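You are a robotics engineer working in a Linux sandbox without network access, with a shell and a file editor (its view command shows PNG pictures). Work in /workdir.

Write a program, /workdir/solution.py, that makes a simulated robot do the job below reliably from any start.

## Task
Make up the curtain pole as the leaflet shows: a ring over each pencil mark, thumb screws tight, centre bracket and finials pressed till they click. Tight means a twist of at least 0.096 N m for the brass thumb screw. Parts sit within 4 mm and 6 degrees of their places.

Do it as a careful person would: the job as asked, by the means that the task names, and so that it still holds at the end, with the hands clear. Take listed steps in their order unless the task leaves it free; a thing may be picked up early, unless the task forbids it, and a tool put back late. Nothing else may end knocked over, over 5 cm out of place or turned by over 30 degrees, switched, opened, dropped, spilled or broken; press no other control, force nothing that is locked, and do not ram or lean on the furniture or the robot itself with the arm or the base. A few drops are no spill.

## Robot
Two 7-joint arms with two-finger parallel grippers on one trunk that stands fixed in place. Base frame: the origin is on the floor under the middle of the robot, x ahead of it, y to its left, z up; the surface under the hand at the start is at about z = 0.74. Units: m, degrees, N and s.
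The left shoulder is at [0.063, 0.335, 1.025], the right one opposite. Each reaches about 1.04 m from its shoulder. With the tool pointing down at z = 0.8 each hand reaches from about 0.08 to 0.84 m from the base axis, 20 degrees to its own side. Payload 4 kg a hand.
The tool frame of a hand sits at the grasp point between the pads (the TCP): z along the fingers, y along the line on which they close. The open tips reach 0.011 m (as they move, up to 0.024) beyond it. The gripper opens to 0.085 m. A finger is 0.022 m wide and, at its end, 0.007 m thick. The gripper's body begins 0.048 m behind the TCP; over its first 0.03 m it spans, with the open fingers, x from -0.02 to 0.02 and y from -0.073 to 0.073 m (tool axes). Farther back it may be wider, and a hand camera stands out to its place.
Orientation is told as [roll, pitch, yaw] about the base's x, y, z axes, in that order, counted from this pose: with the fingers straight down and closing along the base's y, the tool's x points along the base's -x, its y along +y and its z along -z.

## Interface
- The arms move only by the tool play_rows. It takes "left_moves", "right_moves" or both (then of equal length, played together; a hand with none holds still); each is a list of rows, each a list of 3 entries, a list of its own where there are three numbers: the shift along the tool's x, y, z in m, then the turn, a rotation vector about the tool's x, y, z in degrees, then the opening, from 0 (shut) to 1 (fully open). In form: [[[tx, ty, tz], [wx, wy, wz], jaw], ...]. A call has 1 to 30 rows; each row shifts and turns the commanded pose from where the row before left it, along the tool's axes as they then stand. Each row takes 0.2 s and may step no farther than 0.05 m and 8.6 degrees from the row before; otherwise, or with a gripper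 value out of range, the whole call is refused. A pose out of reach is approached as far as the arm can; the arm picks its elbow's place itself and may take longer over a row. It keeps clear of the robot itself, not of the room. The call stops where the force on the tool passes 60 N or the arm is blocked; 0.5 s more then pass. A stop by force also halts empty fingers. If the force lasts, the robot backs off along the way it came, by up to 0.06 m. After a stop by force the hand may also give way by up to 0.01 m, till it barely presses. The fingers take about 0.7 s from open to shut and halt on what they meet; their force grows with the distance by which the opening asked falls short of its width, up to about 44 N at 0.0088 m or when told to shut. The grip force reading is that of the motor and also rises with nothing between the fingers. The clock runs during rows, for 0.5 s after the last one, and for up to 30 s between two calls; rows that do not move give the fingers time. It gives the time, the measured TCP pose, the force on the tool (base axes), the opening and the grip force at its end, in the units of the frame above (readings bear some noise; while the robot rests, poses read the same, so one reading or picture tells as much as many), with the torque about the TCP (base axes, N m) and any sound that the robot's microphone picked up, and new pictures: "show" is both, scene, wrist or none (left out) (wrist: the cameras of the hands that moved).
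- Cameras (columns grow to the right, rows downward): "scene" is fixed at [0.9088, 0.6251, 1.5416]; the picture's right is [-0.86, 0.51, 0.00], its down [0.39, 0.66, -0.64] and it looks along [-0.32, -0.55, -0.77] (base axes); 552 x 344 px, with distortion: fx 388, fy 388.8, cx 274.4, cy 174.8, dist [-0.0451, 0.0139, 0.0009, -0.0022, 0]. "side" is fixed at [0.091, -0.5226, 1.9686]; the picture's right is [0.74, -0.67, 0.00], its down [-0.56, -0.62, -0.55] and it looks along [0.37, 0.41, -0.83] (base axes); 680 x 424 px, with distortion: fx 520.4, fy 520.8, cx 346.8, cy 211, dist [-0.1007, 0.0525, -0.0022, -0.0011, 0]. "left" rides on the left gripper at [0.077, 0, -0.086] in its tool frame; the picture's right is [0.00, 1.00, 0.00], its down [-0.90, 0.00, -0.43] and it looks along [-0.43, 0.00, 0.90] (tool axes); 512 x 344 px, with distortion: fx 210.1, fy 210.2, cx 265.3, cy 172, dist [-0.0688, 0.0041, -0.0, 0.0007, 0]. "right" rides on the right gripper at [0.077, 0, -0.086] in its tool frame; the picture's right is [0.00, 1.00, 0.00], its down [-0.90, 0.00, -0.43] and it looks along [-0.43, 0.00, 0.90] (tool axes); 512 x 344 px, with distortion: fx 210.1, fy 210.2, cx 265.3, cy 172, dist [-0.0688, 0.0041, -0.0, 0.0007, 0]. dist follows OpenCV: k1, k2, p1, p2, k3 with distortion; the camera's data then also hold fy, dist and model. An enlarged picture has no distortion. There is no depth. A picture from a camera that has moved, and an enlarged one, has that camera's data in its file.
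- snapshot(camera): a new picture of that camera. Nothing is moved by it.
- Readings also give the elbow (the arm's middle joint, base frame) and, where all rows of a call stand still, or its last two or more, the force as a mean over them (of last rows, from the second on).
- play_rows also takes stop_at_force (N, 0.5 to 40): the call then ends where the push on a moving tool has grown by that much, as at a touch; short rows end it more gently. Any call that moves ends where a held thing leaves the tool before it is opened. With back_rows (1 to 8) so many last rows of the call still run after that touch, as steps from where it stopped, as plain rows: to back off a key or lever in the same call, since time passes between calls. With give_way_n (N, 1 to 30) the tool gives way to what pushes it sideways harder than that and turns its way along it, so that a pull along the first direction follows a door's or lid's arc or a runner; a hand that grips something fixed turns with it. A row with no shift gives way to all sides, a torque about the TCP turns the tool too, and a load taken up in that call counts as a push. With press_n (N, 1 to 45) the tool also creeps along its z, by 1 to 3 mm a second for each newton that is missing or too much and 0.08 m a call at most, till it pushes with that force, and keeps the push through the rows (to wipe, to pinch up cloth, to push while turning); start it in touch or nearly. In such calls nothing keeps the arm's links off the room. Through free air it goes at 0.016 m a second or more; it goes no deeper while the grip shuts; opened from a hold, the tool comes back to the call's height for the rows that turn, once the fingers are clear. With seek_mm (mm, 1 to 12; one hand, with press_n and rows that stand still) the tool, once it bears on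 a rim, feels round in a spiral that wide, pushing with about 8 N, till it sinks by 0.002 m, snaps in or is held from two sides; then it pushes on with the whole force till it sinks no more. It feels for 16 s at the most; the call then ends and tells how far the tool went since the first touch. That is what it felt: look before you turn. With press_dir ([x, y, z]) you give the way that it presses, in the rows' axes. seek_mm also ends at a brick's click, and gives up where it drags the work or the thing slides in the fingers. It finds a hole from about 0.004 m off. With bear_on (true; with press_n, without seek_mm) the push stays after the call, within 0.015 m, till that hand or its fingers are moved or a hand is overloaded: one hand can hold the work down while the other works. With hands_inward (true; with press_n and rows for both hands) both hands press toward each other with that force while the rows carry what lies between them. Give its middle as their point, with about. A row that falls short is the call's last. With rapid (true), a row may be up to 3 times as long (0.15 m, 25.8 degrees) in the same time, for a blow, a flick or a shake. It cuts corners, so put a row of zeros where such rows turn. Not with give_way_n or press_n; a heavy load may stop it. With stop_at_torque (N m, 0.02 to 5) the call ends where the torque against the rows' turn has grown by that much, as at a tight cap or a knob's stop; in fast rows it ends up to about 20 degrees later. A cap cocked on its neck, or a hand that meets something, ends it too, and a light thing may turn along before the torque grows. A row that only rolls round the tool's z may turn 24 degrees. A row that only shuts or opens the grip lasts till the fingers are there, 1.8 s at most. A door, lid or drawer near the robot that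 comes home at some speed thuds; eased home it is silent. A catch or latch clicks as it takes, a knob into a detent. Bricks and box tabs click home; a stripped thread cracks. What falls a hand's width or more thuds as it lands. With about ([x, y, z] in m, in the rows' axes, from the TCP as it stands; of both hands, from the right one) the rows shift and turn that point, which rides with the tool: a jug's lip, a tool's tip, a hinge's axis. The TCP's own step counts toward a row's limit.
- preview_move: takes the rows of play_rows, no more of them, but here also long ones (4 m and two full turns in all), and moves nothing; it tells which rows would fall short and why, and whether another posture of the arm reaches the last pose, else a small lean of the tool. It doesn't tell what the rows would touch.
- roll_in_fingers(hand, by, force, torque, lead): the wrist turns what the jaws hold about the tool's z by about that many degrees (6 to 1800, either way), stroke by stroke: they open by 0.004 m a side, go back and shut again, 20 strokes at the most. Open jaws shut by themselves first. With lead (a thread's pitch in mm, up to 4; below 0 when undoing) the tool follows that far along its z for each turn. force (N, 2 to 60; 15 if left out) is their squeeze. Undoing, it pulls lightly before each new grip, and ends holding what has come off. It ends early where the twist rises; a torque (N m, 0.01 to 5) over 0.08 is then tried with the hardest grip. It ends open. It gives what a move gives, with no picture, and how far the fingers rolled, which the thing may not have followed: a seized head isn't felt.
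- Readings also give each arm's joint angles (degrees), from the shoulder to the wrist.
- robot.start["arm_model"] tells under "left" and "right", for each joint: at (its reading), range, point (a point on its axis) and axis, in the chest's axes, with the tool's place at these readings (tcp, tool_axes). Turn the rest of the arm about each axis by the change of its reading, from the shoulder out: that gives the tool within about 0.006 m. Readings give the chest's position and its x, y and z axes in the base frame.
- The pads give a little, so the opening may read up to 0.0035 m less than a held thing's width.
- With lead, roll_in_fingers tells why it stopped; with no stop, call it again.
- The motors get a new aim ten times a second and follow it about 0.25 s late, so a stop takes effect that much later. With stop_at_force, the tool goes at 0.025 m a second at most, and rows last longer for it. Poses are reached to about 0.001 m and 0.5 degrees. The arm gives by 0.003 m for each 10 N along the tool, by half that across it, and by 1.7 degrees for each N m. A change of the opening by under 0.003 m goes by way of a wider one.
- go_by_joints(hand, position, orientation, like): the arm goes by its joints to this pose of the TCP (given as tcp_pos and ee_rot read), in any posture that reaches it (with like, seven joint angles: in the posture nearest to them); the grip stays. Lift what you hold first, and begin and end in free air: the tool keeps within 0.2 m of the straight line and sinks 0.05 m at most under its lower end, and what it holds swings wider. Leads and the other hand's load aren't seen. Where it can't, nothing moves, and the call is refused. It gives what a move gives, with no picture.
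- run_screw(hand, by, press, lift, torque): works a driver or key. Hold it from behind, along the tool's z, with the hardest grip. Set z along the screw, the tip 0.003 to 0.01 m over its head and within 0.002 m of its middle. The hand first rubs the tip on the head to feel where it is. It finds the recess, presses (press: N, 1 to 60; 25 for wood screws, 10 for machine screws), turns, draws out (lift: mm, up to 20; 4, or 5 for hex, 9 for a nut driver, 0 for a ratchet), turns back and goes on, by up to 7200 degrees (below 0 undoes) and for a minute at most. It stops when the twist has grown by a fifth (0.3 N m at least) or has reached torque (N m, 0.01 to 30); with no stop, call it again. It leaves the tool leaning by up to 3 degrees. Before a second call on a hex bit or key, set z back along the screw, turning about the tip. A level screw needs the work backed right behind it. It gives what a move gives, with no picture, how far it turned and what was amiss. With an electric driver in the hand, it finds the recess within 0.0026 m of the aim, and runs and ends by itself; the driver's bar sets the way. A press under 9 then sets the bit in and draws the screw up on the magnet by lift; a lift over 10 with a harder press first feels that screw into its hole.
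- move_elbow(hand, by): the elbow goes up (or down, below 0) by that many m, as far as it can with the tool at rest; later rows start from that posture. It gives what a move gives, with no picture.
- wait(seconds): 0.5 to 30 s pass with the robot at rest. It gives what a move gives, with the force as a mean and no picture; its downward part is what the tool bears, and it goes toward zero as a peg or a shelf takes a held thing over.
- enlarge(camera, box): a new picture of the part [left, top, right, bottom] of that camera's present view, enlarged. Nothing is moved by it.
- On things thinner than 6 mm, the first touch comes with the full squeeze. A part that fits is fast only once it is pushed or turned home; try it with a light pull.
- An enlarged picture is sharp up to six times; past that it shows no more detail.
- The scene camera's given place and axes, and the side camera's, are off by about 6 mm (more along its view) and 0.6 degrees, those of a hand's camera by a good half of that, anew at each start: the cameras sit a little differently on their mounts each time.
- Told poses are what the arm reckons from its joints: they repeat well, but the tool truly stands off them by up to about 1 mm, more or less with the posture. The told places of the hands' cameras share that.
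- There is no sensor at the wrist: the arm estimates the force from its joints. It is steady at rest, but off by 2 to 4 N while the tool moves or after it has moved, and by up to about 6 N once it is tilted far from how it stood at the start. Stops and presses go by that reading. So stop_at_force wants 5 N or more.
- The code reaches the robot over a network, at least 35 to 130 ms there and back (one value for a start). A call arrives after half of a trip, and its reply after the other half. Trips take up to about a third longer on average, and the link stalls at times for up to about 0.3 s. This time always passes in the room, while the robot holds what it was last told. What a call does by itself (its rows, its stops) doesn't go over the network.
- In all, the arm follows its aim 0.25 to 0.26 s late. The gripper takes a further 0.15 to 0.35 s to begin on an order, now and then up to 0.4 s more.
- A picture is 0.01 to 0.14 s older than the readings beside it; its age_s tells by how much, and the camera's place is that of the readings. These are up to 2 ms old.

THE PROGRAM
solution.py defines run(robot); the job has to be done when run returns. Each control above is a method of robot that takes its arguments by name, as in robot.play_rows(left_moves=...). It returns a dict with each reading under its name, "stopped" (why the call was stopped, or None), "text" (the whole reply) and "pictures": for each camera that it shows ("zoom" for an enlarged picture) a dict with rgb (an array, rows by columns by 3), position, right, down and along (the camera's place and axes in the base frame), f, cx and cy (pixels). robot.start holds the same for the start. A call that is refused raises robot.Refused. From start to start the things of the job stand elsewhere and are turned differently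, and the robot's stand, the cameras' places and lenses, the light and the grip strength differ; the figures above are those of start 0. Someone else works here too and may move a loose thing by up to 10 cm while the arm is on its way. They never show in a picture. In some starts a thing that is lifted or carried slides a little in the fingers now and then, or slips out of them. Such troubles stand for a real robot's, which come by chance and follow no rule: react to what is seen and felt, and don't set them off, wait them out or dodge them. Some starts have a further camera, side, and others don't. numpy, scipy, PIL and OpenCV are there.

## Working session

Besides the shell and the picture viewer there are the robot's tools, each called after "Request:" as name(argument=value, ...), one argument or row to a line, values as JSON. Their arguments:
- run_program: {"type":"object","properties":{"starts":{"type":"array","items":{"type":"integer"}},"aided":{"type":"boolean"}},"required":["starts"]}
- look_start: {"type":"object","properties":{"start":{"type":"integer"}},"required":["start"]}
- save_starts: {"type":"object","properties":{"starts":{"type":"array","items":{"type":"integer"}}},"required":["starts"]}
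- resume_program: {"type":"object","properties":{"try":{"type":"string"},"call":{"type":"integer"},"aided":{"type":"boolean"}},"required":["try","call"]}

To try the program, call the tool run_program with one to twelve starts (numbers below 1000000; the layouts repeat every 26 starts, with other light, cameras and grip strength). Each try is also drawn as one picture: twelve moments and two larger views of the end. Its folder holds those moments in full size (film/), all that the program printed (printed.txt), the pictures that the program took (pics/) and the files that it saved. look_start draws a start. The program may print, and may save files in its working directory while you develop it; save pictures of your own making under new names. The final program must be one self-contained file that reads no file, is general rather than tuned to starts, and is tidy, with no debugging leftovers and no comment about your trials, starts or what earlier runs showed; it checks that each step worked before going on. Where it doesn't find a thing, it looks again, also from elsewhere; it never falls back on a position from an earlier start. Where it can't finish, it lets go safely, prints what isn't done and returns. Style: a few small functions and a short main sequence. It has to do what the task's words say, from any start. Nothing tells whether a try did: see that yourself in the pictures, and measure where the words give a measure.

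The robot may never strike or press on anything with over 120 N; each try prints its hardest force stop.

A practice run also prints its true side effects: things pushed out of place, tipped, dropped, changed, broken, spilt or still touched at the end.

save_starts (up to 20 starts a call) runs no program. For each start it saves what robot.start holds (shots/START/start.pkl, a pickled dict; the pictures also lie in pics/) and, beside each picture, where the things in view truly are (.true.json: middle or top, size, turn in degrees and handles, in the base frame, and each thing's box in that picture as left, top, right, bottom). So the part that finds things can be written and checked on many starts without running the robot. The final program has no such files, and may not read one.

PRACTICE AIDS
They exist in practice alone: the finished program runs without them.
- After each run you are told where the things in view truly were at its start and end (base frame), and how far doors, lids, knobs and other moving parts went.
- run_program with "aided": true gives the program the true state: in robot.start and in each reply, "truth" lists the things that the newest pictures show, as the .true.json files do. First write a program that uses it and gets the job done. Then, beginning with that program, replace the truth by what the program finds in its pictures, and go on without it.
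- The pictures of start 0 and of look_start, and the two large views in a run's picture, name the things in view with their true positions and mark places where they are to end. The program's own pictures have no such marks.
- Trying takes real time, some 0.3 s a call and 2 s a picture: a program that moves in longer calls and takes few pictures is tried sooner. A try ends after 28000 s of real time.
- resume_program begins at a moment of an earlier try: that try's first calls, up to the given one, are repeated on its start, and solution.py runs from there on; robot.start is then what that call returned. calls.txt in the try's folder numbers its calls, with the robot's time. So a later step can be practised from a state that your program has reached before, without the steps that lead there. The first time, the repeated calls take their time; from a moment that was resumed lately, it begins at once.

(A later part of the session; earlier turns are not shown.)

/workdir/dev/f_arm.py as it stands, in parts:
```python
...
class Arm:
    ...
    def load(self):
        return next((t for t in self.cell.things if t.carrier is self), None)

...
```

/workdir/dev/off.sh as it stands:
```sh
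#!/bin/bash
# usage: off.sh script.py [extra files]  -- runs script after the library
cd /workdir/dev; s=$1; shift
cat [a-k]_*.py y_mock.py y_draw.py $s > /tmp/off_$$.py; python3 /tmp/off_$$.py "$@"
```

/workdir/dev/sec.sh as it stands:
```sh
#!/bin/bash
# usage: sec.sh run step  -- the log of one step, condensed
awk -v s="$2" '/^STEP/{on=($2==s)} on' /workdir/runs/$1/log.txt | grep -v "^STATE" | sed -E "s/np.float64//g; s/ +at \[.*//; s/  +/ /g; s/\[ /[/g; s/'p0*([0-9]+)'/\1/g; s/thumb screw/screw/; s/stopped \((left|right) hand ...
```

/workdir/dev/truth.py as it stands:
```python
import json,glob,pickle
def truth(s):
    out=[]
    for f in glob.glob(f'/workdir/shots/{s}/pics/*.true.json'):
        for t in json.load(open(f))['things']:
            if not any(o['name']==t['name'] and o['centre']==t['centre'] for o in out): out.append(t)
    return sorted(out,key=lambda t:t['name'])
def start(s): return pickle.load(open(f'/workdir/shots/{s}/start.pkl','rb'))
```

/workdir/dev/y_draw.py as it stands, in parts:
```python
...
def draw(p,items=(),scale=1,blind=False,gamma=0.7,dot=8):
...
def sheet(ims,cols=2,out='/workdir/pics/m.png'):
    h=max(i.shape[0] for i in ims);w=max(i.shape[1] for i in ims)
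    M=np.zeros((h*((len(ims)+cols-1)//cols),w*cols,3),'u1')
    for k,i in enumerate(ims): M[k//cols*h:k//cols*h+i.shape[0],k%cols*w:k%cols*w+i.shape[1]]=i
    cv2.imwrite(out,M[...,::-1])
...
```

```bash
cd /workdir/dev; ./sec.sh 029_start138 6 | grep -n -B14 -A6 "thud" | cut -c1-260 | head -50
```

```text
19- #377 599.6 pl r1 [0.6013 -0.3472 0.7682] [-0.3 -30.3 -90.3] F [0.8 -1.78 2.22] g 0.0284 0.0 
20- #378 600.7 pl r3 [0.6019 -0.3167 0.8204] [-0.2 -30.2 -90.3] F [0.2 -1.7 -0.9] g 0.0284 0.0 
21- PLAN screw right grip 4 7.0 direct
22- #379 608.1 go r0 [0.5801 -0.4164 0.9904] [0.4 -35.0 89.8] F [1.6 -0.7 -0.1] g 0.0284 0.1 [-32, 43, -12, 64, -24, 88, -63] 
23- #380 609.5 go r0 [0.6006 -0.4162 0.8254] [-0.2 -35.0 90.0] F [2.9 0.7 1.4] g 0.0284 0.0 [-26, 55, 0, 71, -33, 74, -49] 
24- #381 610.7 pl r1 [0.6001 -0.4162 0.8259] [-0.2 -35.0 90.0] F [2.53 0.3 1.68] g 0.0503 0.0 
25- fit screw [382] d=[0.19 0.08 0.01] r=[0. 0. 0.4] q=0.99 n=113
26- #383 612.0 pl r1 [0.6001 -0.4162 0.8259] [-0.2 -35.0 90.0] F [2.36 0.01 1.74] g 0.0343 0.0 
27- #384 613.3 pl r4 [0.6004 -0.3755 0.7679] [-0.1 -35.0 90.5] F [1.5 -0.2 1.0] g 0.0343 0.1 
28- fit screw [385] d=[0.37 0.72 0.05] r=[0. 0. -0.72] q=0.95 n=162
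29- #386 614.2 pl r1 [0.6003 -0.376 0.7682] [-0.2 -35.0 90.0] F [1.7 -0.5 0.4] g 0.0343 0.0 
30- #387 615.4 pl r1 [0.6003 -0.376 0.7682] [-0.2 -35.0 90.0] F [1.84 -0.16 0.38] g 0.0196 28.5 
31- fit screw [388] d=[0.17 -0.7 0.01] r=[0. -0. 0.66] q=0.98 n=91
32- #389 616.8 pl r4 [0.5998 -0.3765 0.8279] [-0.1 -34.9 90.0] F [2.3 -0.9 -0.5] g 0.0196 28.8 
33: #390 618.4 go r0 [0.5799 -0.3769 0.9904] [-0.2 -34.7 89.9] F [1.9 0.1 -0.6] g 0.0 17.3 [-30, 40, -13, 70, -24, 84, -65] {'heard': 'thud'}
34- #391 619.3 go r0 [0.58 -0.3767 0.9902] [-0.3 -34.8 89.9] F [2.7 0.5 -0.1] g 0.0 21.3 [-30, 40, -13, 70, -25, 84, -65]  the held thing left the tool; the commanded pose is now the measured one {'stopped (right hand)': 'the held thing left the tool; the comm
35-TROUBLE right screw  the held thing left the tool; the commanded pose is now the measured one ['fit_screw:1642', 'start_screw:1552', 'fetch:1375', 'carry:1324', 'travel:773', '<genexpr>:773']
36- #392 620.4 pl r1 [0.58 -0.3767 0.9902] [-0.2 -34.8 89.9] F [2.52 0.52 0.05] g 0.01 0.1 
37- #393 623.0 pl r6 {'stop_at_force': 15} [0.5792 -0.4053 1.0308] [-0.3 -34.8 89.9] F [2.2 1.4 0.5] g 0.01 0.0 
38- #394 625.6 pl l5 {'stop_at_force': 15} [0.5806 0.3801 1.0866] [0.1 22.2 -179.7] F [2.6 -0.6 1.1] g 0.0284 0.1 
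39- #395 629.1 go r0 [0.5995 -0.38 1.0401] [0.0 22.0 179.9] F [1.1 -0.3 1.7] g 0.01 0.1 [-37, 23, -43, 90, 21, 52, -11] 
```

```bash
cd /workdir/dev; cp -r /workdir/dev /workdir/dev_bak1; cat y_mock.py y_seq.txt
```

```text
import sys,pickle,types,time
sys.path.insert(0,'/workdir/dev')
from truth import truth as true_things, start as start_of
np.set_printoptions(precision=4,suppress=True,linewidth=170)
class Mock:
    class Refused(Exception): pass
    def __init__(s,n):
        s.start=start_of(n); s.r={k:v for k,v in s.start.items() if k!='pictures'}; s.T={}; s.trace=[]
    def _set(s,h,T,q):
        s.r[h+'_tcp_pos']=T[:3,3].tolist(); s.r[h+'_ee_rot']=Rotation.from_matrix(T[:3,:3]@TOOL_DOWN).as_euler('xyz',degrees=True).tolist(); s.r[h+'_joint angles']=list(q)
    def _get(s,h): return pose(s.r[h+'_tcp_pos'],Rotation.from_euler('xyz',s.r[h+'_ee_rot'],degrees=True).as_matrix()@TOOL_DOWN)
    def go_by_joints(s,hand,position,orientation,like):
        T=pose(position,Rotation.from_euler('xyz',orientation,degrees=True).as_matrix()@TOOL_DOWN); s._set(hand,T,like); s.trace.append((hand,np.round(position,2).tolist(),np.round(like).astype(int).tolist()))
        return dict(s.r,stopped=None,text='')
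    def play_rows(s,left_moves=None,right_moves=None,**k):
        for h,rows in (('left',left_moves),('right',right_moves)):
            if not rows: continue
            T=s._get(h); q=np.array(s.r[h+'_joint angles'])
            for t,w,j in rows:
                T=T@twist(np.r_[t,np.radians(w)]); J,st=postures(h,T); c=np.abs(J-q).max(1)+np.where(np.isinf(st),30,st); q=J[c.argmin()]
            s._set(h,T,q); s.r[h+'_finger_gap']=rows[-1][2]*0.085
        return dict(s.r,stopped=None,text='')
KINDS={'oak batten':BATTEN,'centre bracket':CENTRE,'end bracket':END,'half pole':POLE,'brass thumb screw':SCREW,'brass ball finial':FINIAL,'brass curtain ring':RING}
def from_truth(tt):
    things=[]
    for t in tt:
        k=KINDS.get(t['name']); x,y,z=t['centre']
        if k is None: continue
        if k is BATTEN: T=standing(x,y,TABLE,(t['yaw']+180)%180-90)
        elif k is POLE: T=standing(x,y,TABLE+IN_CRADLE,(t['yaw']+90)%180-90)
        elif k is RING: T=standing(x,y,TABLE+IN_RACK,(t['yaw']+180)%180-90)
        elif k is SCREW and t['tilt']>150: T=standing(x,y,TABLE+0.022)@turn(X,180)
        else: T=standing(x,y,TABLE,t['yaw']+90)
        things.append(Thing(k,T))
    poles=sorted([t for t in things if t.kind is POLE],key=lambda t:t.pose[0,3]); rings=[t for t in things if t.kind is RING]
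    if len(poles)==2:
        T=poles[0].pose.copy(); T[:3,3]=(poles[0].pose[:3,3]+poles[1].pose[:3,3])/2; T[2,3]=TABLE; things.append(Thing(CRADLE,T))
        poles[0].pose=poles[0].pose@shift(y=-0.108); poles[1].pose=poles[1].pose@turn(Z,180)@shift(y=-0.108)
    if len(rings)==6:
        T=rings[0].pose.copy(); T[:3,3]=np.mean([r.pose[:3,3] for r in rings],0); T[2,3]=TABLE; things.append(Thing(RACK,T))
    return things
def mock_cell(n):
    cell=Cell(Mock(n)); cell.things=from_truth(true_things(n)); cell.batten=next(t for t in cell.things if t.kind is BATTEN)
    cell.front=0.5; ys=[t.pose[1,3] for t in cell.things]; cell.left=max(0.42,max(ys)+0.04); cell.right=min(-0.54,min(ys)-0.04)
    return cell
def why(cell,thing,tools,opening):
    ts=[t for t in cell.things if t is not thing]; ob=cell.obstacles([thing])
    names=[t.kind.name for t in ts for _ in t.kind.room]+['table','left','right','rear','rear']
    g=gaps_to(ob,moved_balls(along_path(tools),hand_balls(opening))); o=np.argsort(g)[:3]
    return [(names[k],round(g[k]*1000,1)) for k in o]
# offline run of the whole sequence with perfect perception
log=lambda *a:None; tr=where=scene=save_state=lambda *a,**k:None
def refit(*a,**k): return True
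Arm.look=lambda *a,**k:None
def check_grip(arm): pass
def see_load(arm): return True
_ph=[0]
def see_knob(arm,screw): return 0
def _press(self,*a,**k): self.cell.clicked=True
Arm.press=_press
_open=Arm.open_to
def _o(self,o):
    _open(self,o)
    if o==0 and self.grip: self.cell.robot.r[self.side+'_finger_gap']=self.grip.width; self.cell.reply.update(self.cell.robot.r)
Arm.open_to=_o
_gap=Arm.gap
Arm.gap=property(lambda s: s.grip.width if s.load else float(s.read('finger_gap')))
OUT=[]
_plan=plan
def plan(cell,kind,path,arms):
    t0=time.time(); w=_plan(cell,kind,path,arms); OUT.append(f"{kind.name.split()[0][:2]}{w.arm.side[0].upper()}{kind.grips.index(w.grip)}:{w.cost:.0f}"+('' if w.path is path else f'>{np.round(w.path[0][:2,3],2)}')+(f'({time.time()-t0:.0f}s)' if time.time()-t0>4 else '')); return w
_sd=set_down
def set_down(arm,T): OUT.append(f'[down {arm.load.kind.name[:3]} {arm.side[0]}{arm.load.kind.grips.index(arm.grip)}]'); _sd(arm,T)
_route=Arm.route
def _r(self,p):
    l=_route(self,p)
    if l is None: OUT.append('noroute')
    return l
Arm.route=_r
def one(n):
    del OUT[:]; t0=time.time(); c=mock_cell(n); c.table=cv2.convexHull(np.vstack([apply(t.pose,t.kind.corners)[:,:2] for t in c.things]).astype(np.float32))
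    steps=[(make_room,),(fit_centre_bracket,)]+[(f,e) for f in (fit_pole,fit_screw) for e in (1,-1)]+[(hang_ring,e,m) for e in (1,-1) for m in MARKS]+[(f,e) for f in (fit_end_bracket,fit_finial) for e in (1,-1)]
    try:
        for a in c.arms.values(): a.park()
        for f,*a in steps: f(c,*a)
    except Trouble as e: OUT.append(f'FAIL {f.__name__}{a} {e}')
    return f"{n} {time.time()-t0:.0f}s "+' '.join(OUT)
if __name__=='__main__':
    import multiprocessing as mp
    with mp.Pool() as p:
        for r in p.imap(one,[int(a) for a in sys.argv[1:]] or range(26)): print(r,flush=True)
```

```bash
cd /workdir/dev; ./sec.sh 029_start130 15 | cut -c1-170 | sed -n '12,70p'
```

```text
 #871 1202.7 pl l1 [0.694 -0.2616 0.7817] [0.4 -45.2 -15.7] F [0.8 2.0 -0.5] g 0.0468 0.0 
 #872 1203.5 pl l1 [0.6937 -0.262 0.7808] [0.4 -44.6 -15.2] F [-0.4 1.5 -0.6] g 0.0468 0.0 
 #873 1204.2 pl l1 [0.694 -0.2616 0.7811] [-0.3 -45.1 -14.7] F [-0.4 1.7 -1.7] g 0.0468 0.1 
 #874 1205.9 pl l1 [0.694 -0.2617 0.7812] [-0.3 -45.2 -14.7] F [-0.09 1.81 -0.47] g 0.0321 20.4 
 fit finial [875] d=[0.15 -0.93 -0.02] r=[-0. -0. -1.49] q=0.86 n=154
 #876 1207.3 pl l4 [0.6943 -0.2608 0.8405] [-0.3 -45.1 -14.7] F [-1.3 4.8 -3.7] g 0.0321 20.9 
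 #877 1208.7 go l0 [0.6746 -0.2606 0.9899] [-0.4 -44.9 -14.8] F [0.4 1.9 -2.8] g 0.0321 20.6 [42, 62, -40, 38, 73, 61, 118] 
 #878 1211.9 go l0 [0.7375 0.0124 0.9528] [-17.5 -2.2 29.9] F [1.6 0.3 -2.6] g 0.0321 20.2 [12, 61, -39, 33, 27, 76, 119] 
 #879 1214.8 go l0 [0.7696 0.3105 0.9891] [-20.5 43.3 75.2] F [0.3 -1.6 -2.1] g 0.0321 20.7 [-24, 65, -34, 31, -16, 84, 107] 
 #880 1216.1 go l0 [0.7899 0.3107 0.8766] [-20.9 43.0 75.3] F [0.6 -1.5 -1.5] g 0.0321 20.9 [-24, 74, -33, 32, -16, 76, 114] 
 #881 1219.8 go r0 [0.6658 -0.4033 0.9021] [24.1 31.5 179.0] F [-0.7 0.5 1.1] g 0.0224 0.1 [-22, 45, -48, 99, 87, 59, -76] 
 #882 1223.5 go r0 [0.7146 -0.1513 0.8333] [-0.5 62.1 179.4] F [-0.6 -0.7 2.1] g 0.0224 0.1 [-4, 65, -46, 110, 146, 69, -134] 
 #883 1224.6 pl r1 [0.7148 -0.1518 0.8341] [-0.5 62.1 179.4] F [-0.49 -0.09 2.43] g 0.0504 0.2 
 fit batten [884] d=[-0.13 0.3 -0.05] r=[0. -0. 0.02] q=0.99 n=361
 #885 1225.9 pl r1 [0.7148 -0.1519 0.834] [-0.5 62.1 179.4] F [-0.66 0.33 2.98] g 0.0284 0.0 
 #886 1227.2 pl r4 [0.7762 -0.1508 0.8007] [-0.4 62.1 179.4] F [-2.2 1.5 3.2] g 0.0284 0.1 
 #887 1228.3 pl r1 [0.7766 -0.151 0.8009] [-0.5 62.0 179.4] F [-1.73 1.75 2.53] g 0.014 20.8 
 fit finial [888] d=[0.72 0.31 0.32] r=[-0.12 -0.13 0.13] q=0.90 n=135
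 fit finial [888] d=[1.21 0.29 -0.22] r=[-0.2 -2.96 0.23] q=0.92 n=132
 fit batten [889] d=[0.93 -1. 0.04] r=[-0. -0. -0.] q=0.98 n=161
 #890 1229.6 pl l2 [0.7898 0.3106 0.8365] [-18.5 43.6 77.4] F [-0.8 1.0 -2.0] g 0.0321 21.0 
 fit finial [891] d=[0.01 0.17 -0.4 ] r=[0.07 0.02 -0.06] q=0.83 n=134
 fit finial [891] d=[0.1 0.18 -0.55] r=[0.22 0.03 -0.18] q=0.81 n=134
 fit batten [892] d=[0.09 -0.37 0.05] r=[-0. -0. -0.03] q=0.95 n=169
 #893 1230.6 pl l1 [0.7893 0.3094 0.8363] [-18.4 43.3 77.1] F [-1.5 -0.2 -3.0] g 0.0321 21.0 
 #894 1231.3 pl l1 [0.7906 0.3104 0.8373] [-18.5 43.3 77.1] F [-1.3 0.7 -2.2] g 0.0321 20.8 
 #895 1232.1 pl l1 [0.7899 0.3109 0.8372] [-18.5 43.3 77.1] F [-0.6 0.4 -1.2] g 0.0321 20.7 
 #896 1232.8 pl l1 [0.7903 0.3099 0.8365] [-19.0 43.8 76.8] F [-1.0 0.1 -1.6] g 0.0321 21.1 
 AT finial [0.4 225.9 90. ] y [0.004 -0.007 -1. ] z [-0.001 1. -0.007]
 #898 1235.0 pl l8 {'stop_at_force': 8} [0.7898 0.2897 0.8372] [-18.9 43.6 76.8] F [-1.1 3.8 -2.9] g 0.0321 20.7 {'heard': 'snap'}
 AT finial [-0.1 205.7 90.6] y [0.003 -0.004 -1. ] z [0. 1. -0.004]
 TRUE batten [0.791, 0.045, 0.758] -90.0 [('f pole', [1.0, 110.0, 89.0], 89.0, 90), ('f pole', [0.0, -110.0, 89.0], -89.0, 90), ('finial', [1.0, 230.0, 88.0], -90.0, 90)]
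 #900 1237.2 pl l8 {'press_n': 1} [0.7897 0.2893 0.8372] [-18.9 43.6 76.8] F [-1.15 0.8 -2.23] g 0.0321 20.4 
 #901 1238.3 pl l1 [0.7899 0.2876 0.8371] [-18.4 43.6 77.1] F [-1.44 -1.35 -2.19] g 0.0407 0.1 
 #902 1239.5 pl l3 [0.7803 0.3281 0.8787] [-18.4 43.5 77.1] F [-1.5 0.2 -1.7] g 0.0407 0.2 
 #904 1240.7 pl r1 [0.7767 -0.1512 0.801] [-0.4 62.0 179.4] F [-1.82 1.97 2.01] g 0.0284 0.1 
 #905 1241.8 pl r3 [0.7238 -0.1516 0.8295] [-0.5 62.1 179.3] F [-2.4 1.5 1.0] g 0.0284 0.0 
 fit batten [906] d=[0.11 0.44 0.1 ] r=[-0. 0. -0.02] q=0.92 n=230
 fit finial [907] d=[0.02 -0.56 0.8 ] r=[0.01 -0.08 -0.01] q=0.96 n=181
 PLACE finial True 1.0 0.1
 TRUE batten [0.791, 0.045, 0.758] -90.0 [('f pole', [1.0, 110.0, 89.0], 88.0, 90), ('racket', [1.0, 195.0, 63.0], 0.0, 0), ('f pole', [0.0, -110.0, 89.0], -89.0, 90), ('
```

```bash
cd /workdir/dev; ./sec.sh 029_start131 9 | grep "fit" | cut -c1-100; cat > /tmp/x.py <<'E'
run='/workdir/runs/'+sys.argv[1]
ims=[draw(load(f'{run}/p{int(n):04d}.pkl')) for n in sys.argv[2:]]
sheet(ims,3,'/workdir/pics/m2.png')
E
cp /tmp/x.py y_plain.txt; ./off.sh y_plain.txt 029_start130 $(./sec.sh 029_start130 8 | grep "fit ring" | sed -E 's/.*ring \[([0-9]+)\].*/\1/' | uniq | tail -4) 828 829 2>&1 | tail -1; ls ../runs/029_start130/p082*
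```

```text
 fit ring [678] d=[-1.05 -0.61 -0.17] r=[-0.26 0.21 0.57] q=0.89 n=214
 fit ring [681] d=[0.09 0.21 -0.15] r=[0.05 0.06 -0.14] q=0.87 n=227
 fit ring [686] d=[-0.17 -0.33 -0.01] r=[0.17 -0.03 0.93] q=0.96 n=167
 fit ring [689] d=[-0.16 -0. -0.08] r=[0.22 0.04 -0.15] q=0.97 n=191
 fit ring [689] d=[0.09 0.1 1.03] r=[0.39 -1.99 -0.27] q=0.99 n=194
 fit batten [690] d=[-0.5 0.19 0. ] r=[-0. -0. -0.01] q=0.93 n=547
 fit batten [692] d=[0.35 -0.01 -0.13] r=[-0. -0. 0.01] q=0.99 n=379
 fit half pole [693] d=[-0.19 0.15 0.03] r=[-0. -0. -0.21] q=0.76 n=186
 fit batten [700] d=[0.02 0.14 -0.02] r=[-0. -0. 0.] q=0.99 n=436
 fit ring [701] d=[0.84 -0.74 -0.08] r=[-0.17 -0. 0.02] q=0.99 n=265
../runs/029_start130/p0822.pkl
../runs/029_start130/p0828.pkl
../runs/029_start130/p0829.pkl
```

```bash
cd /workdir/dev; ./off.sh y_plain.txt 029_start131 678 681 689 701 828 829 2>&1 | tail -1
```

```text
(no output)
```

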